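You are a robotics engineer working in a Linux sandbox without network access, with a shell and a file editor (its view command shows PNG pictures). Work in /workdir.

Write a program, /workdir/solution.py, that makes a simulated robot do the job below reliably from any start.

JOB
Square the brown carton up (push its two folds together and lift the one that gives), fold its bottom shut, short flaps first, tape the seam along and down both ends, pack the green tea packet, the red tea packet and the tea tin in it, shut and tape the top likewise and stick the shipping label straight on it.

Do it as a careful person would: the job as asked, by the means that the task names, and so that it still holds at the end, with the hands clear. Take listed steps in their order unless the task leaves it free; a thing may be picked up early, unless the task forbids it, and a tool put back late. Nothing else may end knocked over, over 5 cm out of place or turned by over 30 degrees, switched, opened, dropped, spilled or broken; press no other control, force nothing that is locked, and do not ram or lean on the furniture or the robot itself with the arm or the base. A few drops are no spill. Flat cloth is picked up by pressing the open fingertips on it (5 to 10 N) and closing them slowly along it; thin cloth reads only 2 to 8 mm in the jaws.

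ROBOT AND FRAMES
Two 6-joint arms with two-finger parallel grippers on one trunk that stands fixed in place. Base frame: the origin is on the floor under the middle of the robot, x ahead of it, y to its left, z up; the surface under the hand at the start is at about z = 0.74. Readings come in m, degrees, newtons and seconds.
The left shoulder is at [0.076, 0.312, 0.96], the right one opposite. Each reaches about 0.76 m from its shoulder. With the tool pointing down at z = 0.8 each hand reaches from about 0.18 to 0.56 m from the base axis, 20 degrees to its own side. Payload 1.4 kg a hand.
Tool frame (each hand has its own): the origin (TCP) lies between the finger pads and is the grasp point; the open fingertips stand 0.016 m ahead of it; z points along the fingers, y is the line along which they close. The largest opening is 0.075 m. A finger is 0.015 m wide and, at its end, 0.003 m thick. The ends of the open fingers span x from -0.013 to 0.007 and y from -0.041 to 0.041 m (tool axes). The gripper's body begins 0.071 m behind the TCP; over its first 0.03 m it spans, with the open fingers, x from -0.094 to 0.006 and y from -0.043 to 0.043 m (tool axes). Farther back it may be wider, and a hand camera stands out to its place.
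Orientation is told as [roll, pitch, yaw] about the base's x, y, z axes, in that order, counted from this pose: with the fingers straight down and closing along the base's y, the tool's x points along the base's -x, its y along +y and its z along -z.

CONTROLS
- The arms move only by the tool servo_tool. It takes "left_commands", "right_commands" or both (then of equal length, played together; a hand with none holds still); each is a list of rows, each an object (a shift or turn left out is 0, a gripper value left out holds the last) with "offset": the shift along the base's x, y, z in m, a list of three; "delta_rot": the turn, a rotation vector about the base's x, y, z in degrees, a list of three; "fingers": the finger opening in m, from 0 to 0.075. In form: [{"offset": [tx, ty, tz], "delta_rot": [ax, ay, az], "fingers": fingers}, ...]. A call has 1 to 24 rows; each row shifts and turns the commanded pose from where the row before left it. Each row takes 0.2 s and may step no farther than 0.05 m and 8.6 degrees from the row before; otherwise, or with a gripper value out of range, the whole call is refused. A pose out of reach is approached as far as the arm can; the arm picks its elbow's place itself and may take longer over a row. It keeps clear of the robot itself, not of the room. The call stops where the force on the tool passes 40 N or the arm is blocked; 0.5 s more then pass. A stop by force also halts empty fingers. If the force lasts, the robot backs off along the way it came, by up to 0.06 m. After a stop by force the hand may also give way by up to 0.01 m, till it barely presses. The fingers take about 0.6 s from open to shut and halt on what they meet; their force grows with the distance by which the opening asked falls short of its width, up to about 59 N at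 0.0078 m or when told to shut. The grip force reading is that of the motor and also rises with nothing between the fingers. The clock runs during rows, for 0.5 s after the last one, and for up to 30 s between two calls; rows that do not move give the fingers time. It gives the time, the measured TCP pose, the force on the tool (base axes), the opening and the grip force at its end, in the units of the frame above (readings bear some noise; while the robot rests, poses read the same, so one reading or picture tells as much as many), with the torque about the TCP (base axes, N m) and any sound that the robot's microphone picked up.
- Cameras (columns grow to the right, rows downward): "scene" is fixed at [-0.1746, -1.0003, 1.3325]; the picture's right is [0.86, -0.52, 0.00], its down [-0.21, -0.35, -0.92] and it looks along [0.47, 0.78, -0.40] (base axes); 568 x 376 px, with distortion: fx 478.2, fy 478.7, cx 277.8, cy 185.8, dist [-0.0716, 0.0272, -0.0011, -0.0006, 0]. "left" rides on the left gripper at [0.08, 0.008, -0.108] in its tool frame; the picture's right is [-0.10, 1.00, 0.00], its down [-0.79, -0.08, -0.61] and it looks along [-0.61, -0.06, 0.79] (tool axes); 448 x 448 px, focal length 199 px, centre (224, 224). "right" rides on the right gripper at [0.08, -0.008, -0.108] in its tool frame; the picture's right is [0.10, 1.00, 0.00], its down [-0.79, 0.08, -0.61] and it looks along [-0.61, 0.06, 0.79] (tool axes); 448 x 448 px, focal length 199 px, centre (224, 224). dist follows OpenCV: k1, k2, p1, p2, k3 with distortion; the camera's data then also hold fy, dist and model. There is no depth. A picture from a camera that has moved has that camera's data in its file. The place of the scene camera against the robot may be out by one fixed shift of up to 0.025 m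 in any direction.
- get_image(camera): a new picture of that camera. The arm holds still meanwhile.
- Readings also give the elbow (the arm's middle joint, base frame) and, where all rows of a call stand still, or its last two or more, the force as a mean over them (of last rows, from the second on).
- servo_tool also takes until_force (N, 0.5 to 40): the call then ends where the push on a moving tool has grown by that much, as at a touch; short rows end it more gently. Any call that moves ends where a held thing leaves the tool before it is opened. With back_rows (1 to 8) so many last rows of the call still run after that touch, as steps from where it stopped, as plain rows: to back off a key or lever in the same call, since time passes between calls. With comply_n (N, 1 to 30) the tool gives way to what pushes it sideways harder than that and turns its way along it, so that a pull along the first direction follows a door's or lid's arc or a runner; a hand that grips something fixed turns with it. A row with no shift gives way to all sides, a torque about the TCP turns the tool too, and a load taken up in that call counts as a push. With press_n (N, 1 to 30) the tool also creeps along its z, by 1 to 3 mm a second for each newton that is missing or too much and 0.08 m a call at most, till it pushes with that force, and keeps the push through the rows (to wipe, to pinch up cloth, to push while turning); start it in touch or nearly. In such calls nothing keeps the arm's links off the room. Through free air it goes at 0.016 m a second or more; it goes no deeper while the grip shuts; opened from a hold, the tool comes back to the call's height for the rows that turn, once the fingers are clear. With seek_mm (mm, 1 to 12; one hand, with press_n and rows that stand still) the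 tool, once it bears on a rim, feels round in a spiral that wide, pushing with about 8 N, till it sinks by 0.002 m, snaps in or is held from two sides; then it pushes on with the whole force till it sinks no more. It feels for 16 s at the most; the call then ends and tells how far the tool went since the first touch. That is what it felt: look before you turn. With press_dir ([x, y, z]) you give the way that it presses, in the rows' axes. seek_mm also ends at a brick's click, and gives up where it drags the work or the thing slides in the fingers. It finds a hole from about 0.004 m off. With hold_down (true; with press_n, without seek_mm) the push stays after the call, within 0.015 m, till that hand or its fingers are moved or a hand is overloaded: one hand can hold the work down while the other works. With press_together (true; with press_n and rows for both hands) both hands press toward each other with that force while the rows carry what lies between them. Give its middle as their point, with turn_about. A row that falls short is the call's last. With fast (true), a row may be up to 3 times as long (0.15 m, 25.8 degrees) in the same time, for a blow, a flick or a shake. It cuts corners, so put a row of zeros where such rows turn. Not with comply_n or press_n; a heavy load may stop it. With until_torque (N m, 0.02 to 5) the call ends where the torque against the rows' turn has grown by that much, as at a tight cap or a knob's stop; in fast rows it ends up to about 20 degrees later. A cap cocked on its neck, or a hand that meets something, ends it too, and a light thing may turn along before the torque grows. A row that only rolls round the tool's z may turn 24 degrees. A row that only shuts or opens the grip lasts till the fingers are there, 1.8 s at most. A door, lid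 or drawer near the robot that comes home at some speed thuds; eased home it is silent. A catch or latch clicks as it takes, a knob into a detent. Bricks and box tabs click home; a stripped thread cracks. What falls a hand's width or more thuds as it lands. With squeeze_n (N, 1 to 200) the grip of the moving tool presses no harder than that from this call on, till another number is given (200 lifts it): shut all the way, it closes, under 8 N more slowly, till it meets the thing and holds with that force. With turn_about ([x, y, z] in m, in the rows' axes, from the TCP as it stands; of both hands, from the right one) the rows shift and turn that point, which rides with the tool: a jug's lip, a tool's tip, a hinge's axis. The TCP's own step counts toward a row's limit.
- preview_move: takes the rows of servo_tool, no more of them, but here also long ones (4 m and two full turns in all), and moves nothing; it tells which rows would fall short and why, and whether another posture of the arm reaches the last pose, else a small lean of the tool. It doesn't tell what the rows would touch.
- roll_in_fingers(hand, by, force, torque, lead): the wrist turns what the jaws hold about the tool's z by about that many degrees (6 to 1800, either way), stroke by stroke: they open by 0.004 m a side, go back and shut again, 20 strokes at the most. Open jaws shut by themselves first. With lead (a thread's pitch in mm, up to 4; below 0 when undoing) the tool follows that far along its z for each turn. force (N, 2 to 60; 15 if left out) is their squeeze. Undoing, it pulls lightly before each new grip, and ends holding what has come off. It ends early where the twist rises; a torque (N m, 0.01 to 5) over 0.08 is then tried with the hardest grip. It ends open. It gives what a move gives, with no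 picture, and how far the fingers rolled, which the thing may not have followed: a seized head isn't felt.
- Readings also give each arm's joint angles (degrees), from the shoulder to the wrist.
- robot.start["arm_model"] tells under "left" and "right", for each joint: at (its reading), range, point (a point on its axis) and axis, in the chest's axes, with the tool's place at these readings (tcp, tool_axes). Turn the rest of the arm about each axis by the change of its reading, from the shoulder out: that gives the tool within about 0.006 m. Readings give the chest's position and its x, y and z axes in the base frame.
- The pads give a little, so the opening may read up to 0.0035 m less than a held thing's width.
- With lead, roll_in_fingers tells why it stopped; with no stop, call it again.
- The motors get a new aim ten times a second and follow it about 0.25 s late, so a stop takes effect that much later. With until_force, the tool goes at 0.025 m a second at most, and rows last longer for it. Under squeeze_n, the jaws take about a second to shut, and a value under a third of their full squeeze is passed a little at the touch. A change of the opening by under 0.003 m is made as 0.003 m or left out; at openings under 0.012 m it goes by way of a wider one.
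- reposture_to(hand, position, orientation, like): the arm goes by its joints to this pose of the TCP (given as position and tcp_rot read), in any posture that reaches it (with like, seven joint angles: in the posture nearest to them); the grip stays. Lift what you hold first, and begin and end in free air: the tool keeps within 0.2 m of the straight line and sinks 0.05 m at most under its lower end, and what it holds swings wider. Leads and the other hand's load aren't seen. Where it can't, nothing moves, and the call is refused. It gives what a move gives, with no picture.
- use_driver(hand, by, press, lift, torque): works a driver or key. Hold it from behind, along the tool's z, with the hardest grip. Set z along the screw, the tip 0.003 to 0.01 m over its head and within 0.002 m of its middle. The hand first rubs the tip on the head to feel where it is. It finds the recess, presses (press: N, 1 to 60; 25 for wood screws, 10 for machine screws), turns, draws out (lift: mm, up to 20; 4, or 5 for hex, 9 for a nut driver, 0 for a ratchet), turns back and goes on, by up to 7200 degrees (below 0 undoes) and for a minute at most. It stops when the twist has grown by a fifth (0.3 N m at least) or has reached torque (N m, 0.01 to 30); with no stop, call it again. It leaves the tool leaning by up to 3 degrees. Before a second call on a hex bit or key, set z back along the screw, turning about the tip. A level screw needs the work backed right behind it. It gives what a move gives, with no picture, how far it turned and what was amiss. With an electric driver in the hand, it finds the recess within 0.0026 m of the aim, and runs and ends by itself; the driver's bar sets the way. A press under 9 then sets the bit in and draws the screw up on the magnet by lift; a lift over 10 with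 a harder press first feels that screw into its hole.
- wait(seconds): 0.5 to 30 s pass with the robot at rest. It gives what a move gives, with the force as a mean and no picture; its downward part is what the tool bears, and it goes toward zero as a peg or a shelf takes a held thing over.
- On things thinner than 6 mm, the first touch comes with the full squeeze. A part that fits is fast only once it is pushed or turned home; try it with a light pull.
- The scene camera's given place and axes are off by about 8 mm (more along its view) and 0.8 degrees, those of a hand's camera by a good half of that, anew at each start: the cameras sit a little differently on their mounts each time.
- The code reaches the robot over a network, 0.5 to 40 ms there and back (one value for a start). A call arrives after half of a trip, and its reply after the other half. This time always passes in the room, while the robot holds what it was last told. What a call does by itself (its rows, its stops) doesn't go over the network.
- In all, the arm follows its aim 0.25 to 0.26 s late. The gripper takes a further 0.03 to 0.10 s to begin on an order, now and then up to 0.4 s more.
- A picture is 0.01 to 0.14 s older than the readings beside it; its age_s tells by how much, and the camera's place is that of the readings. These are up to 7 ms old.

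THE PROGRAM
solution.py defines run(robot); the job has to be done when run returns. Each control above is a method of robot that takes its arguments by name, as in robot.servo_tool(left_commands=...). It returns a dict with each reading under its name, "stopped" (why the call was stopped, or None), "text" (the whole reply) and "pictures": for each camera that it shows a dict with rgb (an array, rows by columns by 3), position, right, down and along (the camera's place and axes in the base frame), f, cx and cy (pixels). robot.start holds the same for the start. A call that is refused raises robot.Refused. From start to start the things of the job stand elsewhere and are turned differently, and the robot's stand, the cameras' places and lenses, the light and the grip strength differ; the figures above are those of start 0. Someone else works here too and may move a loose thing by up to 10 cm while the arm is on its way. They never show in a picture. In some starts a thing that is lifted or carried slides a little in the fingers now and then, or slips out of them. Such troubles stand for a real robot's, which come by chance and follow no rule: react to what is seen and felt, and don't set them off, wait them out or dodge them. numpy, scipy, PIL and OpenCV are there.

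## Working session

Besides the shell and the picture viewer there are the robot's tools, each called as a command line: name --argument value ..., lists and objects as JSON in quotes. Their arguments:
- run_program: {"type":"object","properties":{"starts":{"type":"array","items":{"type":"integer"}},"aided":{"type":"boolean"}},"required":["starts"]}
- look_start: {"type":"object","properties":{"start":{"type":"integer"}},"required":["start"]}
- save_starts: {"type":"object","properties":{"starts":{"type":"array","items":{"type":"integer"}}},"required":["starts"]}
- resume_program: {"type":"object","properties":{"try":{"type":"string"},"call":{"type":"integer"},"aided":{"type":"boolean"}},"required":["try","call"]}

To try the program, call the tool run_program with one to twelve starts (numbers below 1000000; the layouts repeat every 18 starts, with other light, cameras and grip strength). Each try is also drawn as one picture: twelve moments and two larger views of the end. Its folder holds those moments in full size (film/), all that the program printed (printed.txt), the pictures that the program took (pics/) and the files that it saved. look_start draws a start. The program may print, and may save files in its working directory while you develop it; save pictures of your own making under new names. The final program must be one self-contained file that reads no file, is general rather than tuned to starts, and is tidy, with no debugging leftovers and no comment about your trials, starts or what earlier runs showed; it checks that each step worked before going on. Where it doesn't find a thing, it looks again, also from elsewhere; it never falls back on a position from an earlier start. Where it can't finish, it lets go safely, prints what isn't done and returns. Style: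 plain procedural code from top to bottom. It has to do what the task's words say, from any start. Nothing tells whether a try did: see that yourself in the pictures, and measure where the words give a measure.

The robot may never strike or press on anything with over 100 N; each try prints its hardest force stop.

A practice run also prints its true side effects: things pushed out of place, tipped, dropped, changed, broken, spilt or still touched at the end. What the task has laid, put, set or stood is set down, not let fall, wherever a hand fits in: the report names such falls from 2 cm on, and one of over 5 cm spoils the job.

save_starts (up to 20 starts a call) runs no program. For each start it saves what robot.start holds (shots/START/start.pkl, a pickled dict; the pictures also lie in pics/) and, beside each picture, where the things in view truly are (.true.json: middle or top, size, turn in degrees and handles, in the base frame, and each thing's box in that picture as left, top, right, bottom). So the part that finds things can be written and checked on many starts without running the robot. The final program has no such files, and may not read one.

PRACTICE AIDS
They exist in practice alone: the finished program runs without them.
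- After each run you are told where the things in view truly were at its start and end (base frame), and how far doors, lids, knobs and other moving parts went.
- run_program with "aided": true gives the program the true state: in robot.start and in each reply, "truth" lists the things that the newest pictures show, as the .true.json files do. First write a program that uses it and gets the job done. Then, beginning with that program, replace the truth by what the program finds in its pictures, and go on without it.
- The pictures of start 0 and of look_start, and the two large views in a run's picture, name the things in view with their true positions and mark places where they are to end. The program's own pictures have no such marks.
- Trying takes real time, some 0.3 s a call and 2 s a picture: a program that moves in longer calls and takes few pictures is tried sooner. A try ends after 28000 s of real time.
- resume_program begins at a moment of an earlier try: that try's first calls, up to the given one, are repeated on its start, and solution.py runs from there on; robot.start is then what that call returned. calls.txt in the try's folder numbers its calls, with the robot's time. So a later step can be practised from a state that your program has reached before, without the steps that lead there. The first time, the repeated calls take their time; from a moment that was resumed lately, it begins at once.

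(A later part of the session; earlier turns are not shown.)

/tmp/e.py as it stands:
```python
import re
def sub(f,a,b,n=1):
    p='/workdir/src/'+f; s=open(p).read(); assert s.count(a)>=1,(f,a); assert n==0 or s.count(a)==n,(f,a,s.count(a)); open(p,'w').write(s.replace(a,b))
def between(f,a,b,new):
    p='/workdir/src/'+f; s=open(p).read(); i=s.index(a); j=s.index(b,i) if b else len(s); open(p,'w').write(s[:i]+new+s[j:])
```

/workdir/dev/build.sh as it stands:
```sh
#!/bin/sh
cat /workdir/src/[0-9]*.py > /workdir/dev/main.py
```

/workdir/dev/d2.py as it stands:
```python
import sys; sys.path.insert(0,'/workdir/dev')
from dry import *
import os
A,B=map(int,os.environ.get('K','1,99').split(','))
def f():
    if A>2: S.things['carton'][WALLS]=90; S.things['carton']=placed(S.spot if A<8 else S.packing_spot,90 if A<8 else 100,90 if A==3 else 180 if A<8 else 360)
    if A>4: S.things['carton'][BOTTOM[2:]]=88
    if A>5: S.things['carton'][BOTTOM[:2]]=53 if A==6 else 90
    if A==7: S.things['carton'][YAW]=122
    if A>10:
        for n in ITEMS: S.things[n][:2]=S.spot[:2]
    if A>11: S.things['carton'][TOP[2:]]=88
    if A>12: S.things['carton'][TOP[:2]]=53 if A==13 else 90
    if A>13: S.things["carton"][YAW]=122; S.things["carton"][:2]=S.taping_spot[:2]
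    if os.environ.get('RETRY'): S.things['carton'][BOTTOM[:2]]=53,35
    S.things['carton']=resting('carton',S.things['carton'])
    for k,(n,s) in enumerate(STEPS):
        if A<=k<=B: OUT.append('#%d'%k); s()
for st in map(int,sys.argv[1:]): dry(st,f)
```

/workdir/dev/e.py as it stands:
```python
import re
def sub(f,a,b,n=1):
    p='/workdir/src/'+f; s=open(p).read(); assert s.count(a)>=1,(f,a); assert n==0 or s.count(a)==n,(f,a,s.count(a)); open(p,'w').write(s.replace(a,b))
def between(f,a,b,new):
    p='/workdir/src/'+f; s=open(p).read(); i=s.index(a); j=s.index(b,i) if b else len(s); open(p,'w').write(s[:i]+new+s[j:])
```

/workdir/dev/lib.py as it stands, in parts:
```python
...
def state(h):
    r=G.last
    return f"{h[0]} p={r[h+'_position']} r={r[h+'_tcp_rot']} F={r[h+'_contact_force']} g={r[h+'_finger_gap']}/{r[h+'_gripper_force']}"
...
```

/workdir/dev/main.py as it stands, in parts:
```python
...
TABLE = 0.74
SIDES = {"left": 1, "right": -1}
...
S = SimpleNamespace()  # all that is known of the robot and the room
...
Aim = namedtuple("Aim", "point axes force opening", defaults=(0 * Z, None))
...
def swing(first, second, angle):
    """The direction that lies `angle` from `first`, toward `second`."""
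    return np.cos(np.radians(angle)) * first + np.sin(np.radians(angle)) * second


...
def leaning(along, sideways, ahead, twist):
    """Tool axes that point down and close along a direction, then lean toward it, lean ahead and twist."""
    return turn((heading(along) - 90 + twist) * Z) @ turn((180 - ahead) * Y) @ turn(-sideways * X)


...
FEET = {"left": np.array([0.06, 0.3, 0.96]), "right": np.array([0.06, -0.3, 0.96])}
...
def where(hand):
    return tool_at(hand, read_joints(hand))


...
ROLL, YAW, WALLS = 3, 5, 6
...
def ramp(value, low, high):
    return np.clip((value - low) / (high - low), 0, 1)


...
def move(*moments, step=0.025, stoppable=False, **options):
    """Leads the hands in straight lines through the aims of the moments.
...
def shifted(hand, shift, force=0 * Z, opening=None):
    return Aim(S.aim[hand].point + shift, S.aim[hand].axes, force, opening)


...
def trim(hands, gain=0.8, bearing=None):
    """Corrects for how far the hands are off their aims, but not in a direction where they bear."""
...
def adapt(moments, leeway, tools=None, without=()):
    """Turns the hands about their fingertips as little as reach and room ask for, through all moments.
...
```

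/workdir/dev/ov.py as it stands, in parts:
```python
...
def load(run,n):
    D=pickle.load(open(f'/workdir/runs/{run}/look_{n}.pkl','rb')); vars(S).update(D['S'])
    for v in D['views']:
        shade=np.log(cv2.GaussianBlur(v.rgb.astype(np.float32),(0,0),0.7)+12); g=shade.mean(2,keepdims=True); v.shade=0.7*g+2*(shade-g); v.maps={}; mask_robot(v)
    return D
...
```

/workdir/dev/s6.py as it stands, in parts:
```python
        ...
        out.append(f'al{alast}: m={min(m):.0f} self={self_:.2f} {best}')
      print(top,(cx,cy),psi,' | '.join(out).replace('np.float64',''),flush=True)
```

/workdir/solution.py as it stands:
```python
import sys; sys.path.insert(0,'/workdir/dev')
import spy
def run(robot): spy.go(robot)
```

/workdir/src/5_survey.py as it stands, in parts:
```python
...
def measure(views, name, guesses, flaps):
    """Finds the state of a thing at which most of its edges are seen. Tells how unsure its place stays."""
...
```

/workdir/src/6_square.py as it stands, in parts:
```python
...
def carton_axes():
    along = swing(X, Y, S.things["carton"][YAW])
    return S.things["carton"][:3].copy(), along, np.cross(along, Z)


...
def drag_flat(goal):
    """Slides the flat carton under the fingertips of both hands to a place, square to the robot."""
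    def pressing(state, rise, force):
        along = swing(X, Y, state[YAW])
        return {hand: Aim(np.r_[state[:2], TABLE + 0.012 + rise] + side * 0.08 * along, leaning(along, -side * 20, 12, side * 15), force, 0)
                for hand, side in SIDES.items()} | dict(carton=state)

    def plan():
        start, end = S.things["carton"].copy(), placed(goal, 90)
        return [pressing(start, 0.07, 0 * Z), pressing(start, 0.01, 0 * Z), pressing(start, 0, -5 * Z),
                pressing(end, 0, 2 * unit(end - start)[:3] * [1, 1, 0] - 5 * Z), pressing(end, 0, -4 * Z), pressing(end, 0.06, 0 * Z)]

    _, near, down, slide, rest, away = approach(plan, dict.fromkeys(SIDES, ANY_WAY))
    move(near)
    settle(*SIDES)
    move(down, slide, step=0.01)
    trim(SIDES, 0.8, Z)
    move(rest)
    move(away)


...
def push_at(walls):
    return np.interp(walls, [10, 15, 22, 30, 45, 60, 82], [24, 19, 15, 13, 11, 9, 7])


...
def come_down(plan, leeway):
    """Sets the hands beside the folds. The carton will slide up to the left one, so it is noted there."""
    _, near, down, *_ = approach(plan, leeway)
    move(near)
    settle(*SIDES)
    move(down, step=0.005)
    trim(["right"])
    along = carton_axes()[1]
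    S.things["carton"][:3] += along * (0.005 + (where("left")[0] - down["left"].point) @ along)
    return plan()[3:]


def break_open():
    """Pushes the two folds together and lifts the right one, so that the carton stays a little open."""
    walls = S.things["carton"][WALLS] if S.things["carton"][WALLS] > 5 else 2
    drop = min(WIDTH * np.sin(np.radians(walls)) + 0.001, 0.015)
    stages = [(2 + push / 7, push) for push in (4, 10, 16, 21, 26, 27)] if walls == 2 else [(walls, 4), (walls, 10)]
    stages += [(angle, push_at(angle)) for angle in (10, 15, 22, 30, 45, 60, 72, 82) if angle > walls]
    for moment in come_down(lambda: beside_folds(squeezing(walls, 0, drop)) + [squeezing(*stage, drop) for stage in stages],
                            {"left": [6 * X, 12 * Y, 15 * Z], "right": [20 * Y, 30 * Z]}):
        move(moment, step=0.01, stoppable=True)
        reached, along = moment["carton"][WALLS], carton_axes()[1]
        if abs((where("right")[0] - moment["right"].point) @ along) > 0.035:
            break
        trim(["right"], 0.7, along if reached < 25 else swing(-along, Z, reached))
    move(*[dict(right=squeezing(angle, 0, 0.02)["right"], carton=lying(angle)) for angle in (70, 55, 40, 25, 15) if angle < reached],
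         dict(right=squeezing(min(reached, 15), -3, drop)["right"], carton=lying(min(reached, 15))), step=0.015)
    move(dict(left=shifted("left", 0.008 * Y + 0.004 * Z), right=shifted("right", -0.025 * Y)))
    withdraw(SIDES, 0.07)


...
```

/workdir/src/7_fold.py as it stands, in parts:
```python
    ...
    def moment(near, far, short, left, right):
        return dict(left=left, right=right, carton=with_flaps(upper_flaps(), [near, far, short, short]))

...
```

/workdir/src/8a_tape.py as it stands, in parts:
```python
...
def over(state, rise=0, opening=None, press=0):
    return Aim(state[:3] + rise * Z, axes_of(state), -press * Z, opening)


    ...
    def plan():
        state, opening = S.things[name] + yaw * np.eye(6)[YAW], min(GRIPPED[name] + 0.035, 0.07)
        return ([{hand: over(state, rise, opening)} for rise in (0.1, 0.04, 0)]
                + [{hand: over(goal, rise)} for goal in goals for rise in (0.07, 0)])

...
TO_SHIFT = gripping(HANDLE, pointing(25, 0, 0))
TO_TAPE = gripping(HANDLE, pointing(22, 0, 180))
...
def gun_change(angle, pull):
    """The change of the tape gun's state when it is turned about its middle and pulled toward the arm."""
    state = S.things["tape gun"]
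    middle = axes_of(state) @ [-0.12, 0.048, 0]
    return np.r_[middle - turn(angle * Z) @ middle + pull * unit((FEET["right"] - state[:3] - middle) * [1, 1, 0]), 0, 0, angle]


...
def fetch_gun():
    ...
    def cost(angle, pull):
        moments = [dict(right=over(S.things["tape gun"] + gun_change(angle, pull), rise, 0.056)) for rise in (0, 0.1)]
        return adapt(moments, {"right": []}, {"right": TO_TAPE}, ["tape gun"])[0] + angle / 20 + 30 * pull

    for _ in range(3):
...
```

```bash
cd /workdir; cat > /tmp/p.py <<'E'
import sys; sys.path.insert(0,'/workdir/dev')
from e import *
sub('6_square.py','''    move(down, step=0.005)
    trim(["right"])
    along = carton_axes()[1]
    S.things["carton"][:3] += along * (0.005 + (where("left")[0] - down["left"].point) @ along)
    return plan()[3:]
''','''    move(down, step=0.005)
    along, height = carton_axes()[1], down["right"].point[2]
    S.things["carton"][:3] += along * (0.005 + (where("left")[0] - down["left"].point) @ along)
    # Where the right fingertips have met the table, they go on higher up, or they would stick there.
    lift = np.clip(where("right")[0][2] - height, 0, 0.005) * (height < TABLE + 0.005) * Z
    S.aim["right"] = shifted("right", lift)
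    trim(["right"])
    return [dict(moment, right=moment["right"]._replace(point=moment["right"].point + lift)) for moment in plan()[3:]]
''')
sub('6_square.py','for push in (4, 10, 16, 21, 26, 27)]','for push in (4, 10, 16, 21, 26, 29, 31)]')
sub('6_square.py','[24, 19, 15, 13, 11, 9, 7]','[26, 19, 15, 13, 11, 9, 7]')
sub('6_square.py','''        along = swing(X, Y, state[YAW])
        return {hand: Aim(np.r_[state[:2], TABLE + 0.012 + rise] + side * 0.08 * along, leaning(along, -side * 20, 12, side * 15), force, 0)
                for hand, side in SIDES.items()} | dict(carton=state)

''','''        along, middle = swing(X, Y, state[YAW]), np.r_[state[:2], TABLE + 0.012 + rise]
        places = dict(left=(0.08 + 0.05 * far) * along - 0.035 * far * np.cross(along, Z), right=-0.08 * along)
        return {hand: Aim(middle + places[hand], leaning(along, -side * 20, 12, side * 15), force, 0)
                for hand, side in SIDES.items()} | dict(carton=state)

''')
sub('6_square.py','''    _, near, down, slide, rest, away = approach''','''    far = ramp(np.linalg.norm(S.things["carton"][:2] - FEET["left"][:2]), 0.74, 0.8)
    _, near, down, slide, rest, away = approach''')
sub('8a_tape.py','''        return adapt(moments, {"right": []}, {"right": TO_TAPE}, ["tape gun"])[0] + angle / 20 + 30 * pull
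''','''        tools = [TO_TAPE, TO_SHIFT] if angle or pull else [TO_TAPE]
        return max(adapt(moments, {"right": []}, {"right": tool}, ["tape gun"])[0] for tool in tools) + angle / 20 + 30 * pull
''')
E
python /tmp/p.py; sh dev/build.sh; cat > dev/g1.py <<'E'
import sys; sys.path.insert(0,'/workdir/dev')
from ov import *
D=load('079_start101',279); measure(D['views'],*D['a'])
for pull in (0,0.03,0.06):
  for angle in range(0,55,5):
    moments=[dict(right=over(S.things["tape gun"]+gun_change(angle,pull),rise,0.056)) for rise in (0,0.1)]
    print(pull,angle,[round(adapt(moments,{"right":[]},{"right":t},["tape gun"])[0],1) for t in (TO_TAPE,TO_SHIFT)], round(adapt(moments,{"right":[8*Y]},{"right":TO_SHIFT},["tape gun"])[0],1),end=' | ')
  print()
E
python dev/g1.py | sed 's/np.float64//g'; K=1,2 python dev/d2.py 4 2>&1 | tail -3 | cut -c1-400; cat dev/all.sh
```

```text
0 0 [(842.0), (0.0)] 0.0 | 0 5 [(599.5), (0.0)] 0.0 | 0 10 [(400.4), (0.0)] 0.0 | 0 15 [(243.5), (0.0)] 0.0 | 0 20 [(127.0), (0.0)] 0.0 | 0 25 [(49.2), (0.0)] 0.0 | 0 30 [(8.1), (0.0)] 0.0 | 0 35 [(0.0), (97.7)] 0.3 | 0 40 [(0.0), (205.0)] 3.2 | 0 45 [(183.9), (480.0)] 113.9 | 0 50 [(628.5), (810.4)] 621.3 | 
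0.03 0 [(811.4), (0.0)] 0.0 | 0.03 5 [(570.0), (0.0)] 0.0 | 0.03 10 [(373.9), (0.0)] 0.0 | 0.03 15 [(221.4), (0.0)] 0.0 | 0.03 20 [(110.4), (0.0)] 0.0 | 0.03 25 [(38.8), (0.0)] 0.0 | 0.03 30 [(4.2), (0.0)] 0.0 | 0.03 35 [(0.0), (0.0)] 0.0 | 0.03 40 [(0.0), (0.0)] 0.0 | 0.03 45 [(0.0), (3.8)] 0.1 | 0.03 50 [(44.1), (155.4)] 65.6 | 
0.06 0 [(776.5), (0.0)] 0.0 | 0.06 5 [(536.7), (0.0)] 0.0 | 0.06 10 [(344.4), (0.0)] 0.0 | 0.06 15 [(197.3), (0.0)] 0.0 | 0.06 20 [(92.8), (0.0)] 0.0 | 0.06 25 [(28.4), (0.0)] 0.0 | 0.06 30 [(1.3), (0.0)] 0.0 | 0.06 35 [(0.0), (0.0)] 0.0 | 0.06 40 [(0.0), (0.0)] 0.0 | 0.06 45 [(0.0), (0.0)] 0.0 | 0.06 50 [(0.0), (0.0)] 0.0 | 
4 spot [ 480. -297.] 9s sim 145s #1 drag_flat:c3{} #2
#!/bin/sh
sh /workdir/dev/build.sh; (python $1 0 1 2 3 4 5 6 7 16 > /tmp/o1 2>&1 &  python $1 8 9 10 11 12 13 14 15 17 > /tmp/o2 2>&1; wait); cat /tmp/o1 /tmp/o2 | cut -c1-${2:-260}
```

View /workdir/runs/079_start100/film.png

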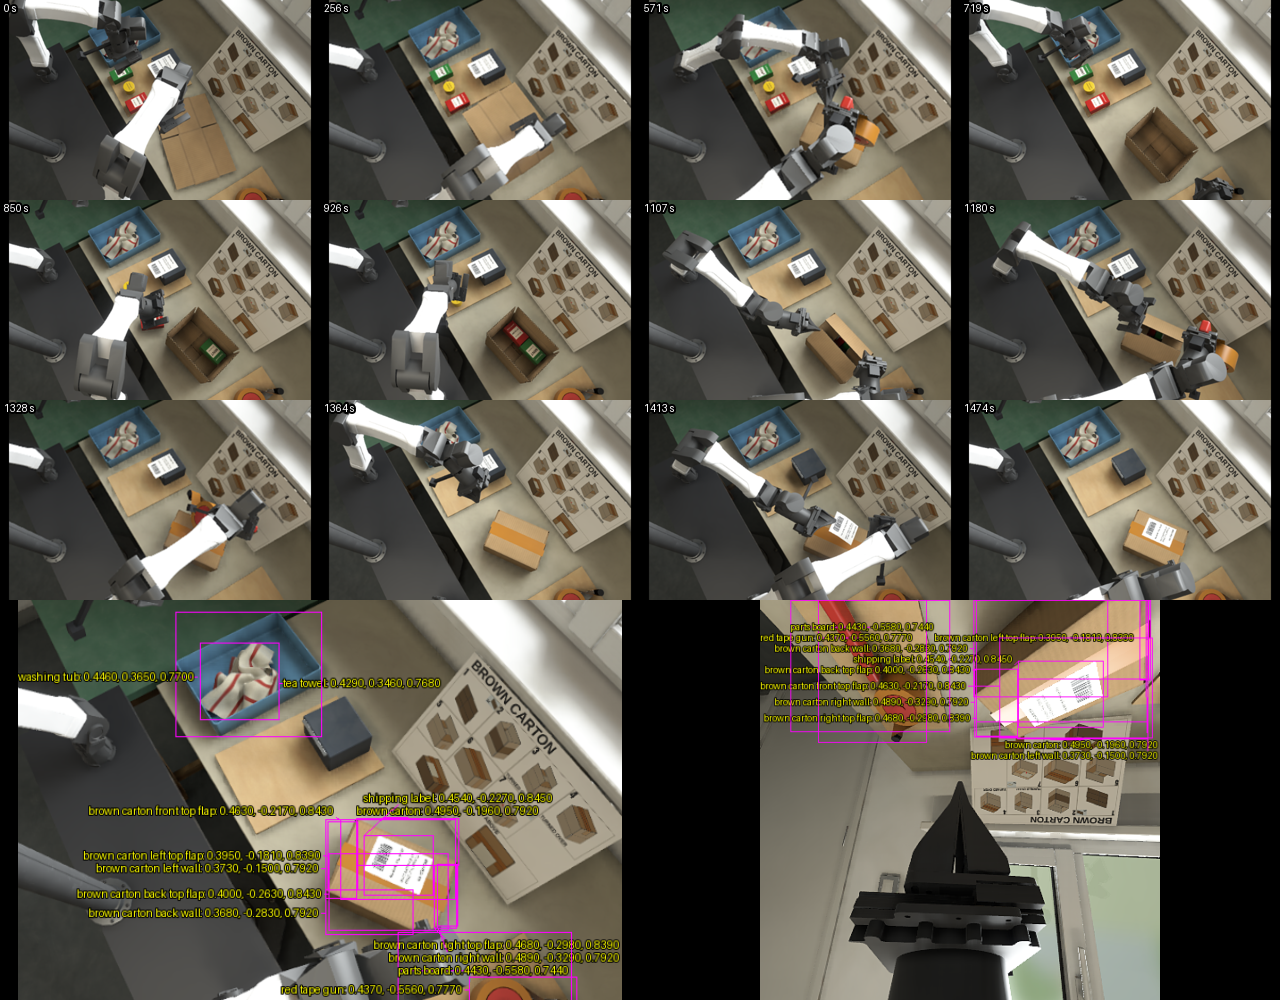

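```bash
cd /workdir; cat src/9_run.py; sed -n '190,$p' src/8b_pack.py; ls runs/079_start97/film | tail -4; ls runs/079_start97/pics | tail -8
```

```text
# ---------------------------------------------------------------- the job

STEPS = [("find the things", survey),
         ("push the carton's folds together", open_a_little),
         ("square the carton up", square_up),
         ("turn its bottom up", lambda: turn_over(180, S.spot, 90)),
         ("fold the short bottom flaps", fold_short_flaps),
         ("fold the long bottom flaps", fold_long_flaps),
         ("tape the bottom", seal),
         ("turn the carton upright", lambda: turn_over(360, S.packing_spot, PACKING_YAW)),
         *[(f"pack the {name}", lambda name=name: pack(name)) for name in ITEMS],
         ("fold the short top flaps", fold_short_flaps),
         ("fold the long top flaps", fold_long_flaps),
         ("tape the top", seal),
         ("lay the tape gun as it was", lay_gun_as_it_was),
         ("stick the label on", stick_label),
         ("draw the hands back", lambda: [park(hand) for hand in SIDES])]


def do(name, step):
    """Tries a step up to three times. Tells whether it worked."""
    for S.attempt in range(3):
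        try:
            step()
            return True
        except (Trouble, S.robot.Refused) as trouble:
            print(f"Could not {name}: {trouble}.")
            back_off()
    return False


def run(robot):
    begin(robot)
    for k, (name, step) in enumerate(STEPS):
        if not do(name, step):
            for hand, thing in list(S.carried.items()):
                do(f"put the {thing} back", lambda: hand in S.carried and set_down(hand, S.taken_from[thing]))
            do(*STEPS[-1])
            print("Not done:", "; ".join(name for name, _ in STEPS[k:]))
            return
        raise Trouble("the label was not found")
    look("label")
    miss = S.things["label"] - label_place()
    if np.linalg.norm(miss[:3]) > 0.025 or abs(wrap(miss[YAW], 180)) > 6:
        raise Trouble("the label is not straight on the carton")


08_1223s.png
09_1283s.png
10_1321s.png
11_1372s.png
923_right.json
923_right.png
952_scene.json
952_scene.png
953_right.json
953_right.png
958_scene.json
958_scene.png
```

```bash
cd /workdir && sh dev/build.sh && wc -l dev/main.py && cp dev/main.py solution.py && python -c "import ast;ast.parse(open('solution.py').read())" && grep -n "truth\|pickle\|open(\|import " solution.py | head -30; grep -n -i "start [0-9]\|trial\|earlier run\|TODO\|debug" solution.py | head
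```

```text
2167 dev/main.py
8:import re
9:from collections import namedtuple
10:from functools import lru_cache
11:from types import SimpleNamespace
13:import cv2
14:import numpy as np
15:from scipy.ndimage import binary_fill_holes
16:from scipy.spatial.transform import Rotation
1350:def break_open():
1428:        break_open()
941:    def cost(trials):
942:        total, balls = (trials ** 2).sum(1), {}
944:            point, frame = tool_for(hand, trials[:, first:last])
965:        trials = np.vstack([best, best[random.integers(len(best), size=120)] + spread])
966:        best = trials[np.argsort(cost(trials))[:5]]
```

```bash
cd /workdir && cat src/9_run.py
```

```text
# ---------------------------------------------------------------- the job

STEPS = [("find the things", survey),
         ("push the carton's folds together", open_a_little),
         ("square the carton up", square_up),
         ("turn its bottom up", lambda: turn_over(180, S.spot, 90)),
         ("fold the short bottom flaps", fold_short_flaps),
         ("fold the long bottom flaps", fold_long_flaps),
         ("tape the bottom", seal),
         ("turn the carton upright", lambda: turn_over(360, S.packing_spot, PACKING_YAW)),
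         *[(f"pack the {name}", lambda name=name: pack(name)) for name in ITEMS],
         ("fold the short top flaps", fold_short_flaps),
         ("fold the long top flaps", fold_long_flaps),
         ("tape the top", seal),
         ("lay the tape gun as it was", lay_gun_as_it_was),
         ("stick the label on", stick_label),
         ("draw the hands back", lambda: [park(hand) for hand in SIDES])]


def do(name, step):
    """Tries a step up to three times. Tells whether it worked."""
    for S.attempt in range(3):
        try:
            step()
            return True
        except (Trouble, S.robot.Refused) as trouble:
            print(f"Could not {name}: {trouble}.")
            back_off()
    return False


def run(robot):
    begin(robot)
    for k, (name, step) in enumerate(STEPS):
        if not do(name, step):
            for hand, thing in list(S.carried.items()):
                do(f"put the {thing} back", lambda: hand in S.carried and set_down(hand, S.taken_from[thing]))
            do(*STEPS[-1])
            print("Not done:", "; ".join(name for name, _ in STEPS[k:]))
            return
```

run_program --starts '[108,109,110,112,114,117,119,120,122,123,124,125]' --aided false

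```text
start 108: the program ran to its end; ended at 1338 s after 903 calls; force stops 0; side effects: none; picture: runs/080_start108/film.png
truly, at the start (base frame, m): brown carton middle [0.43, -0.141, 0.742], turned -91.0 degrees; tea packet middle [0.379, 0.246, 0.768], turned -91.0 degrees; brown carton inside top [0.385, -0.141, 0.818], turned -91.0 degrees; tea packet middle [0.376, 0.084, 0.768], turned -91.0 degrees; tea tin middle [0.378, 0.165, 0.768], turned -91.0 degrees; shipping label middle [0.548, 0.162, 0.823], turned -91.0 degrees; brown carton left bottom flap middle [0.345, -0.11, 0.748], turned to 0.0 degrees (shut 90.0, open 0.0); brown carton front bottom flap middle [0.341, -0.14, 0.742], turned to 0.0 degrees (shut 90.0, open 0.0); brown carton left wall middle [0.43, -0.111, 0.748], turned to 2.0 degrees (shut 90.0, open 0.0); brown carton back bottom flap middle [0.339, -0.29, 0.751], turned to 0.0 degrees (shut 90.0, open 0.0); brown carton back wall middle [0.427, -0.291, 0.751], turned to 178.0 degrees (shut 90.0, open 0.0); brown carton left top flap middle [0.515, -0.112, 0.748], turned to 0.0 degrees (shut 90.0, open 0.0); brown carton front top flap middle [0.519, -0.143, 0.742], turned to 0.0 degrees (shut 90.0, open 0.0); parts board middle [0.478, 0.163, 0.744], turned -91.0 degrees; brown carton back top flap middle [0.516, -0.292, 0.751], turned to 0.0 degrees (shut 90.0, open 0.0); label feeder middle [0.574, 0.162, 0.785], turned -91.0 degrees
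truly, at the end (base frame, m): brown carton middle [0.493, -0.174, 0.792], turned -57.0 degrees; shipping label middle [0.458, -0.203, 0.845], turned -147.0 degrees; brown carton back top flap middle [0.399, -0.242, 0.843], turned to 90.3 degrees (shut 90.0, open 0.0); brown carton right top flap middle [0.465, -0.277, 0.839], turned to 90.0 degrees (shut 90.0, open 0.0); brown carton back wall middle [0.367, -0.263, 0.792], turned to 92.5 degrees (shut 90.0, open 0.0); brown carton left top flap middle [0.394, -0.16, 0.839], turned to 90.0 degrees (shut 90.0, open 0.0); brown carton front top flap middle [0.46, -0.195, 0.843], turned to 90.3 degrees (shut 90.0, open 0.0); brown carton right wall middle [0.487, -0.308, 0.792], turned to 87.5 degrees (shut 90.0, open 0.0); tea towel middle [0.479, 0.396, 0.768], its own corners [[0.487, 0.495, 0.749], [0.587, 0.453, 0.745], [0.543, 0.396, 0.775], [0.363, 0.404, 0.745]], 17% lying open; brown carton left wall middle [0.372, -0.129, 0.792], turned to 87.5 degrees (shut 90.0, open 0.0); washing tub middle [0.496, 0.415, 0.77], turned -90.0 degrees; red tape gun middle [0.497, -0.513, 0.777], turned 9.0 degrees; parts board middle [0.501, -0.509, 0.744], turned -81.0 degrees; parts board middle [0.478, 0.163, 0.744], turned -91.0 degrees
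truly, parts that move: brown carton left bottom flap turns from 90 (shut) to 0 (open) degrees: 0 at the start, 0 to 133 on the way, 89.7 at the end; brown carton front bottom flap turns from 90 (shut) to 0 (open) degrees: 0 at the start, -0.4 to 90.5 on the way, 90 at the end; brown carton left wall turns from 90 (shut) to 0 (open) degrees: 2 at the start, 2 to 135.1 on the way, 87.5 at the end; brown carton back bottom flap turns from 90 (shut) to 0 (open) degrees: 0 at the start, -3 to 90.3 on the way, 90 at the end; brown carton back wall turns from 90 (shut) to 0 (open) degrees: 178 at the start, 45 to 178 on the way, 92.5 at the end; brown carton left top flap turns from 90 (shut) to 0 (open) degrees: 0 at the start, -1.9 to 131 on the way, 90 at the end; brown carton front top flap turns from 90 (shut) to 0 (open) degrees: 0 at the start, -2.2 to 90.3 on the way, 90.3 at the end; brown carton back top flap turns from 90 (shut) to 0 (open) degrees: 0 at the start, -3.7 to 90.6 on the way, 90.3 at the end

start 109: the program ran to its end; ended at 1274 s after 840 calls; force stops 0; side effects: none; picture: runs/080_start109/film.png
truly, at the start (base frame, m): tea packet middle [0.346, 0.146, 0.768], turned -90.0 degrees; brown carton inside top [0.386, -0.206, 0.818], turned -76.0 degrees; tea packet middle [0.346, -0.016, 0.768], turned -90.0 degrees; tea tin middle [0.346, 0.065, 0.768], turned -90.0 degrees; shipping label middle [0.516, 0.065, 0.823], turned -90.0 degrees; brown carton left bottom flap middle [0.339, -0.187, 0.748], turned to 0.0 degrees (shut 90.0, open 0.0); brown carton front bottom flap middle [0.343, -0.217, 0.742], turned to 0.1 degrees (shut 90.0, open 0.0); brown carton left wall middle [0.421, -0.166, 0.748], turned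 to 2.0 degrees (shut 90.0, open 0.0); brown carton left top flap middle [0.504, -0.145, 0.748], turned to 0.0 degrees (shut 90.0, open 0.0); brown carton back bottom flap middle [0.38, -0.362, 0.751], turned to 0.0 degrees (shut 90.0, open 0.0); brown carton front top flap middle [0.515, -0.173, 0.742], turned to 0.1 degrees (shut 90.0, open 0.0); tea towel middle [0.429, 0.296, 0.768], its own corners [[0.437, 0.395, 0.749], [0.537, 0.352, 0.745], [0.493, 0.296, 0.775], [0.313, 0.304, 0.745]], 17% lying open; brown carton back wall middle [0.466, -0.34, 0.751], turned to 178.0 degrees (shut 90.0, open 0.0); washing tub middle [0.446, 0.315, 0.77], turned -90.0 degrees; brown carton right bottom flap middle [0.391, -0.39, 0.744], turned to -0.0 degrees (shut 90.0, open 0.0); brown carton right wall middle [0.473, -0.369, 0.744], turned to 2.0 degrees (shut 90.0, open 0.0)
truly, at the end (base frame, m): brown carton middle [0.484, -0.187, 0.792], turned -56.0 degrees; shipping label middle [0.447, -0.214, 0.845], turned -146.0 degrees; brown carton back top flap middle [0.389, -0.253, 0.843], turned to 90.3 degrees (shut 90.0, open 0.0); brown carton right top flap middle [0.459, -0.288, 0.839], turned to 90.0 degrees (shut 90.0, open 0.0); brown carton back wall middle [0.357, -0.274, 0.792], turned to 90.7 degrees (shut 90.0, open 0.0); brown carton left top flap middle [0.383, -0.173, 0.839], turned to 90.0 degrees (shut 90.0, open 0.0); brown carton front top flap middle [0.452, -0.208, 0.843], turned to 90.3 degrees (shut 90.0, open 0.0); brown carton right wall middle [0.48, -0.319, 0.792], turned to 89.3 degrees (shut 90.0, open 0.0); tea towel middle [0.429, 0.296, 0.768], its own corners [[0.437, 0.395, 0.749], [0.537, 0.352, 0.745], [0.493, 0.296, 0.775], [0.313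, 0.304, 0.745]], 17% lying open; brown carton left wall middle [0.361, -0.142, 0.792], turned to 89.3 degrees (shut 90.0, open 0.0); washing tub middle [0.446, 0.315, 0.77], turned -90.0 degrees; red tape gun middle [0.428, -0.585, 0.777], turned 9.0 degrees; parts board middle [0.438, -0.597, 0.744], turned -91.0 degrees
truly, parts that move: brown carton left bottom flap turns from 90 (shut) to 0 (open) degrees: 0 at the start, 0 to 133.8 on the way, 89.7 at the end; brown carton front bottom flap turns from 90 (shut) to 0 (open) degrees: 0.1 at the start, 0.1 to 90.9 on the way, 90 at the end; brown carton left wall turns from 90 (shut) to 0 (open) degrees: 2 at the start, 2 to 135.1 on the way, 89.3 at the end; brown carton left top flap turns from 90 (shut) to 0 (open) degrees: 0 at the start, 0 to 132.1 on the way, 90 at the end; brown carton back bottom flap turns from 90 (shut) to 0 (open) degrees: 0 at the start, -2.6 to 90.3 on the way, 90 at the end; brown carton front top flap turns from 90 (shut) to 0 (open) degrees: 0.1 at the start, -3 to 90.3 on the way, 90.3 at the end; brown carton back wall turns from 90 (shut) to 0 (open) degrees: 178 at the start, 45 to 178 on the way, 90.7 at the end; brown carton right bottom flap turns from 90 (shut) to 0 (open) degrees: -0 at the start, -0 to 132.3 on the way, 89.7 at the end

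start 110: the program ran to its end; ended at 1375 s after 937 calls; force stops 0; side effects: none; picture: runs/080_start110/film.png
truly, at the start (base frame, m): brown carton middle [0.4, -0.09, 0.742], turned -75.0 degrees; tea packet middle [0.346, 0.246, 0.768], turned -90.0 degrees; brown carton inside top [0.357, -0.102, 0.818], turned -75.0 degrees; tea packet middle [0.346, 0.084, 0.768], turned -90.0 degrees; tea tin middle [0.346, 0.165, 0.768], turned -90.0 degrees; shipping label middle [0.516, 0.165, 0.823], turned -90.0 degrees; brown carton left bottom flap middle [0.311, -0.084, 0.748], turned to 0.0 degrees (shut 90.0, open 0.0); brown carton front bottom flap middle [0.315, -0.114, 0.742], turned to 0.0 degrees (shut 90.0, open 0.0); brown carton left wall middle [0.392, -0.061, 0.748], turned to 2.0 degrees (shut 90.0, open 0.0); parts board middle [0.446, 0.165, 0.744], turned -90.0 degrees; brown carton left top flap middle [0.474, -0.039, 0.748], turned to 0.0 degrees (shut 90.0, open 0.0); brown carton back bottom flap middle [0.355, -0.258, 0.751], turned to 0.0 degrees (shut 90.0, open 0.0); brown carton front top flap middle [0.486, -0.067, 0.742], turned to 0.0 degrees (shut 90.0, open 0.0); label feeder middle [0.542, 0.165, 0.785], turned -90.0 degrees; brown carton back wall middle [0.44, -0.235, 0.751], turned to 178.0 degrees (shut 90.0, open 0.0); brown carton right bottom flap middle [0.366, -0.286, 0.744], turned to -0.0 degrees (shut 90.0, open 0.0)
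truly, at the end (base frame, m): brown carton middle [0.48, -0.165, 0.792], turned -58.0 degrees; shipping label middle [0.443, -0.197, 0.845], turned -148.0 degrees; brown carton back top flap middle [0.386, -0.231, 0.843], turned to 90.2 degrees (shut 90.0, open 0.0); brown carton right top flap middle [0.452, -0.267, 0.839], turned to 90.0 degrees (shut 90.0, open 0.0); brown carton back wall middle [0.353, -0.251, 0.792], turned to 92.4 degrees (shut 90.0, open 0.0); brown carton front top flap middle [0.448, -0.185, 0.843], turned to 90.3 degrees (shut 90.0, open 0.0); brown carton left top flap middle [0.382, -0.149, 0.839], turned to 90.0 degrees (shut 90.0, open 0.0); brown carton right wall middle [0.473, -0.299, 0.792], turned to 87.6 degrees (shut 90.0, open 0.0); tea towel middle [0.429, 0.396, 0.768], its own corners [[0.437, 0.495, 0.749], [0.537, 0.453, 0.745], [0.493, 0.396, 0.775], [0.313, 0.404, 0.745]], 17% lying open; red tape gun middle [0.436, -0.484, 0.777], turned -2.0 degrees; washing tub middle [0.446, 0.415, 0.77], turned -90.0 degrees; brown carton back bottom flap middle [0.386, -0.231, 0.742], turned to 90.0 degrees (shut 90.0, open 0.0); parts board middle [0.446, -0.487, 0.744], turned -92.0 degrees; brown carton left wall middle [0.36, -0.117, 0.792], turned to 87.6 degrees (shut 90.0, open 0.0); parts board middle [0.446, 0.165, 0.744], turned -90.0 degrees; label feeder middle [0.542, 0.165, 0.785], turned -90.0 degrees
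truly, parts that move: brown carton left bottom flap turns from 90 (shut) to 0 (open) degrees: 0 at the start, -1 to 136.9 on the way, 89.7 at the end; brown carton front bottom flap turns from 90 (shut) to 0 (open) degrees: 0 at the start, 0 to 90.5 on the way, 90 at the end; brown carton left wall turns from 90 (shut) to 0 (open) degrees: 2 at the start, 2 to 135.1 on the way, 87.6 at the end; brown carton left top flap turns from 90 (shut) to 0 (open) degrees: 0 at the start, -0.7 to 131 on the way, 90 at the end; brown carton back bottom flap turns from 90 (shut) to 0 (open) degrees: 0 at the start, -4.1 to 90.3 on the way, 90 at the end; brown carton front top flap turns from 90 (shut) to 0 (open) degrees: 0 at the start, -2.7 to 90.3 on the way, 90.3 at the end; brown carton back wall turns from 90 (shut) to 0 (open) degrees: 178 at the start, 45 to 178 on the way, 92.4 at the end; brown carton right bottom flap turns from 90 (shut) to 0 (open) degrees: -0 at the start, -0.7 to 133 on the way, 89.7 at the end

start 112: the program ran to its end; ended at 1047 s after 701 calls; force stops 0; side effects: none; picture: runs/080_start112/film.png
truly, at the start (base frame, m): tea packet middle [0.468, 0.041, 0.768], turned -87.0 degrees; brown carton inside top [0.496, -0.276, 0.818], turned -103.0 degrees; tea packet middle [0.476, -0.121, 0.768], turned -87.0 degrees; tea tin middle [0.472, -0.04, 0.768], turned -87.0 degrees; shipping label middle [0.642, -0.032, 0.823], turned -87.0 degrees; brown carton left bottom flap middle [0.463, -0.238, 0.748], turned to 0.0 degrees (shut 90.0, open 0.0); brown carton front bottom flap middle [0.453, -0.266, 0.742], turned to 0.0 degrees (shut 90.0, open 0.0); brown carton back bottom flap middle [0.42, -0.413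, 0.751], turned to 0.0 degrees (shut 90.0, open 0.0); brown carton left wall middle [0.546, -0.257, 0.748], turned to 2.0 degrees (shut 90.0, open 0.0); brown carton right bottom flap middle [0.417, -0.443, 0.744], turned to -0.0 degrees (shut 90.0, open 0.0); brown carton back wall middle [0.506, -0.432, 0.751], turned to 178.0 degrees (shut 90.0, open 0.0); brown carton right wall middle [0.5, -0.462, 0.744], turned to 2.0 degrees (shut 90.0, open 0.0); brown carton left top flap middle [0.629, -0.275, 0.748], turned to 0.0 degrees (shut 90.0, open 0.0); parts board middle [0.572, -0.035, 0.744], turned -87.0 degrees; brown carton front top flap middle [0.626, -0.305, 0.742], turned to 0.0 degrees (shut 90.0, open 0.0); tea towel middle [0.579, 0.196, 0.768], its own corners [[0.587, 0.295, 0.749], [0.687, 0.252, 0.745], [0.643, 0.196, 0.775], [0.463, 0.204, 0.745]], 17% lying open
truly, at the end (base frame, m): brown carton middle [0.554, -0.293, 0.792], turned -81.0 degrees; tea tin middle [0.587, -0.017, 0.773], turned -21.0 degrees; shipping label middle [0.642, -0.032, 0.823], turned -87.0 degrees; brown carton back top flap middle [0.403, -0.316, 0.882], turned to 1.2 degrees (shut 90.0, open 0.0); brown carton right top flap middle [0.494, -0.411, 0.878], turned to -1.4 degrees (shut 90.0, open 0.0); brown carton left top flap middle [0.463, -0.199, 0.878], turned to 1.2 degrees (shut 90.0, open 0.0); brown carton back wall middle [0.402, -0.316, 0.793], turned to 90.3 degrees (shut 90.0, open 0.0); brown carton front top flap middle [0.554, -0.293, 0.881], turned to 1.3 degrees (shut 90.0, open 0.0); brown carton right wall middle [0.494, -0.41, 0.793], turned to 89.7 degrees (shut 90.0, open 0.0); brown carton left wall middle [0.462, -0.199, 0.793], turned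 to 89.7 degrees (shut 90.0, open 0.0); red tape gun middle [0.457, -0.586, 0.774], turned 15.0 degrees
truly, parts that move: brown carton left bottom flap turns from 90 (shut) to 0 (open) degrees: 0 at the start, 0 to 116.9 on the way, 89.7 at the end; brown carton front bottom flap turns from 90 (shut) to 0 (open) degrees: 0 at the start, 0 to 91.1 on the way, 90 at the end; brown carton back bottom flap turns from 90 (shut) to 0 (open) degrees: 0 at the start, -3.9 to 90.3 on the way, 89.6 at the end; brown carton left wall turns from 90 (shut) to 0 (open) degrees: 2 at the start, 2 to 135.1 on the way, 89.7 at the end; brown carton right bottom flap turns from 90 (shut) to 0 (open) degrees: -0 at the start, -0 to 129.6 on the way, 89.7 at the end; brown carton back wall turns from 90 (shut) to 0 (open) degrees: 178 at the start, 45 to 178 on the way, 90.3 at the end; brown carton right wall turns from 90 (shut) to 0 (open) degrees: 2 at the start, 2 to 135.1 on the way, 89.7 at the end; brown carton left top flap turns from 90 (shut) to 0 (open) degrees: 0 at the start, 0 to 1.9 on the way, 1.2 at the end
Could not tape the bottom: the tape does not run in one piece from the near end.
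Could not pack the tea tin: the tea tin slipped out of the fingers.
Could not pack the tea tin: the fingers missed the tea tin.
Could not pack the tea tin: the tea tin was not found.
Not done: pack the tea tin; fold the short top flaps; fold the long top flaps; tape the top; lay the tape gun as it was; stick the label on; draw the hands back

start 114: the program ran to its end; ended at 1333 s after 902 calls; force stops 0; side effects: none; picture: runs/080_start114/film.png
truly, at the start (base frame, m): brown carton middle [0.396, -0.252, 0.742], turned -99.0 degrees; tea packet middle [0.332, 0.091, 0.768], turned -89.0 degrees; brown carton inside top [0.352, -0.246, 0.818], turned -99.0 degrees; tea packet middle [0.336, -0.07, 0.768], turned -89.0 degrees; tea tin middle [0.334, 0.01, 0.768], turned -89.0 degrees; shipping label middle [0.504, 0.015, 0.823], turned -89.0 degrees; brown carton left bottom flap middle [0.316, -0.21, 0.748], turned to 0.0 degrees (shut 90.0, open 0.0); brown carton front bottom flap middle [0.308, -0.239, 0.742], turned to 0.0 degrees (shut 90.0, open 0.0); parts board middle [0.434, 0.013, 0.744], turned -89.0 degrees; brown carton left wall middle [0.4, -0.223, 0.748], turned to 2.0 degrees (shut 90.0, open 0.0); brown carton back bottom flap middle [0.285, -0.387, 0.751], turned to 0.0 degrees (shut 90.0, open 0.0); brown carton back wall middle [0.373, -0.401, 0.751], turned to 178.0 degrees (shut 90.0, open 0.0); label feeder middle [0.53, 0.015, 0.785], turned -89.0 degrees; brown carton left top flap middle [0.484, -0.236, 0.748], turned to 0.0 degrees (shut 90.0, open 0.0); brown carton front top flap middle [0.484, -0.266, 0.742], turned to 0.0 degrees (shut 90.0, open 0.0); tea towel middle [0.429, 0.246, 0.768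], its own corners [[0.437, 0.345, 0.749], [0.537, 0.302, 0.745], [0.493, 0.246, 0.775], [0.313, 0.254, 0.745]], 17% lying open
truly, at the end (base frame, m): brown carton middle [0.493, -0.202, 0.792], turned -59.0 degrees; shipping label middle [0.456, -0.227, 0.845], turned -150.0 degrees; brown carton back top flap middle [0.397, -0.267, 0.843], turned to 90.3 degrees (shut 90.0, open 0.0); brown carton right top flap middle [0.463, -0.304, 0.839], turned to 90.0 degrees (shut 90.0, open 0.0); brown carton back wall middle [0.365, -0.287, 0.792], turned to 92.5 degrees (shut 90.0, open 0.0); brown carton left top flap middle [0.395, -0.185, 0.839], turned to 90.0 degrees (shut 90.0, open 0.0); brown carton front top flap middle [0.46, -0.221, 0.843], turned to 90.3 degrees (shut 90.0, open 0.0); brown carton right wall middle [0.484, -0.336, 0.792], turned to 87.5 degrees (shut 90.0, open 0.0); tea towel middle [0.429, 0.246, 0.768], its own corners [[0.437, 0.345, 0.749], [0.537, 0.302, 0.745], [0.493, 0.246, 0.775], [0.313, 0.254, 0.745]], 17% lying open; brown carton left wall middle [0.373, -0.153, 0.792], turned to 87.5 degrees (shut 90.0, open 0.0); washing tub middle [0.446, 0.265, 0.77], turned -90.0 degrees; red tape gun middle [0.441, -0.633, 0.777], turned -1.0 degrees
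truly, parts that move: brown carton left bottom flap turns from 90 (shut) to 0 (open) degrees: 0 at the start, 0 to 136.3 on the way, 89.7 at the end; brown carton front bottom flap turns from 90 (shut) to 0 (open) degrees: 0 at the start, 0 to 90.6 on the way, 90 at the end; brown carton left wall turns from 90 (shut) to 0 (open) degrees: 2 at the start, 2 to 135.1 on the way, 87.5 at the end; brown carton back bottom flap turns from 90 (shut) to 0 (open) degrees: 0 at the start, -2.9 to 90.3 on the way, 90 at the end; brown carton back wall turns from 90 (shut) to 0 (open) degrees: 178 at the start, 45 to 178 on the way, 92.5 at the end; brown carton left top flap turns from 90 (shut) to 0 (open) degrees: 0 at the start, -1.8 to 132.1 on the way, 90 at the end; brown carton front top flap turns from 90 (shut) to 0 (open) degrees: 0 at the start, -3 to 90.3 on the way, 90.3 at the end; brown carton back top flap turns from 90 (shut) to 0 (open) degrees: 0 at the start, -3.3 to 90.3 on the way, 90.3 at the end

start 117: the program ran to its end; ended at 1415 s after 947 calls; force stops 0; side effects: none; picture: runs/080_start117/film.png
truly, at the start (base frame, m): brown carton middle [0.494, -0.22, 0.742], turned -85.0 degrees; tea packet middle [0.606, -0.044, 0.768], turned 82.0 degrees; brown carton inside top [0.449, -0.223, 0.818], turned -85.0 degrees; tea packet middle [0.628, 0.116, 0.768], turned 82.0 degrees; tea tin middle [0.617, 0.036, 0.768], turned 82.0 degrees; shipping label middle [0.449, 0.06, 0.823], turned 82.0 degrees; label feeder middle [0.423, 0.063, 0.785], turned 82.0 degrees; brown carton left bottom flap middle [0.406, -0.197, 0.748], turned to 0.0 degrees (shut 90.0, open 0.0); brown carton front bottom flap middle [0.405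, -0.227, 0.742], turned to 0.0 degrees (shut 90.0, open 0.0); brown carton left wall middle [0.491, -0.19, 0.748], turned to 2.0 degrees (shut 90.0, open 0.0); parts board middle [0.518, 0.05, 0.744], turned 82.0 degrees; brown carton back bottom flap middle [0.418, -0.377, 0.751], turned to 0.0 degrees (shut 90.0, open 0.0); tea towel middle [0.529, 0.296, 0.768], its own corners [[0.537, 0.395, 0.749], [0.637, 0.352, 0.745], [0.593, 0.296, 0.775], [0.413, 0.304, 0.745]], 17% lying open; brown carton left top flap middle [0.576, -0.182, 0.748], turned to 0.0 degrees (shut 90.0, open 0.0); brown carton front top flap middle [0.582, -0.212, 0.742], turned to 0.0 degrees (shut 90.0, open 0.0); brown carton right bottom flap middle [0.425, -0.406, 0.744], turned to -0.0 degrees (shut 90.0, open 0.0)
truly, at the end (base frame, m): brown carton middle [0.487, -0.2, 0.792], turned -59.0 degrees; shipping label middle [0.453, -0.225, 0.845], turned 31.0 degrees; brown carton back top flap middle [0.391, -0.265, 0.843], turned to 90.1 degrees (shut 90.0, open 0.0); brown carton right top flap middle [0.456, -0.302, 0.839], turned to 89.9 degrees (shut 90.0, open 0.0); brown carton back wall middle [0.358, -0.285, 0.792], turned to 92.6 degrees (shut 90.0, open 0.0); brown carton left top flap middle [0.389, -0.183, 0.839], turned to 89.9 degrees (shut 90.0, open 0.0); brown carton front top flap middle [0.454, -0.22, 0.843], turned to 90.2 degrees (shut 90.0, open 0.0); brown carton right wall middle [0.477, -0.334, 0.792], turned to 87.4 degrees (shut 90.0, open 0.0); brown carton back bottom flap middle [0.391, -0.265, 0.742], turned to 90.0 degrees (shut 90.0, open 0.0); brown carton left wall middle [0.368, -0.151, 0.792], turned to 87.4 degrees (shut 90.0, open 0.0); tea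 towel middle [0.529, 0.296, 0.768], its own corners [[0.537, 0.395, 0.749], [0.637, 0.352, 0.745], [0.593, 0.296, 0.775], [0.413, 0.304, 0.745]], 17% lying open; washing tub middle [0.546, 0.315, 0.77], turned -90.0 degrees
truly, parts that move: brown carton left bottom flap turns from 90 (shut) to 0 (open) degrees: 0 at the start, 0 to 136.7 on the way, 89.7 at the end; brown carton front bottom flap turns from 90 (shut) to 0 (open) degrees: 0 at the start, -0.4 to 90.6 on the way, 90 at the end; brown carton left wall turns from 90 (shut) to 0 (open) degrees: 2 at the start, 2 to 135.1 on the way, 87.4 at the end; brown carton back bottom flap turns from 90 (shut) to 0 (open) degrees: 0 at the start, -4.5 to 90.3 on the way, 90 at the end; brown carton left top flap turns from 90 (shut) to 0 (open) degrees: 0 at the start, -1.2 to 132.1 on the way, 89.9 at the end; brown carton front top flap turns from 90 (shut) to 0 (open) degrees: 0 at the start, -2.4 to 90.3 on the way, 90.2 at the end; brown carton right bottom flap turns from 90 (shut) to 0 (open) degrees: -0 at the start, -0 to 132.8 on the way, 89.7 at the end; brown carton back wall turns from 90 (shut) to 0 (open) degrees: 178 at the start, 45 to 178 on the way, 92.6 at the end

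start 119: the program ran to its end; ended at 1411 s after 975 calls; force stops 0; side effects: none; picture: runs/080_start119/film.png
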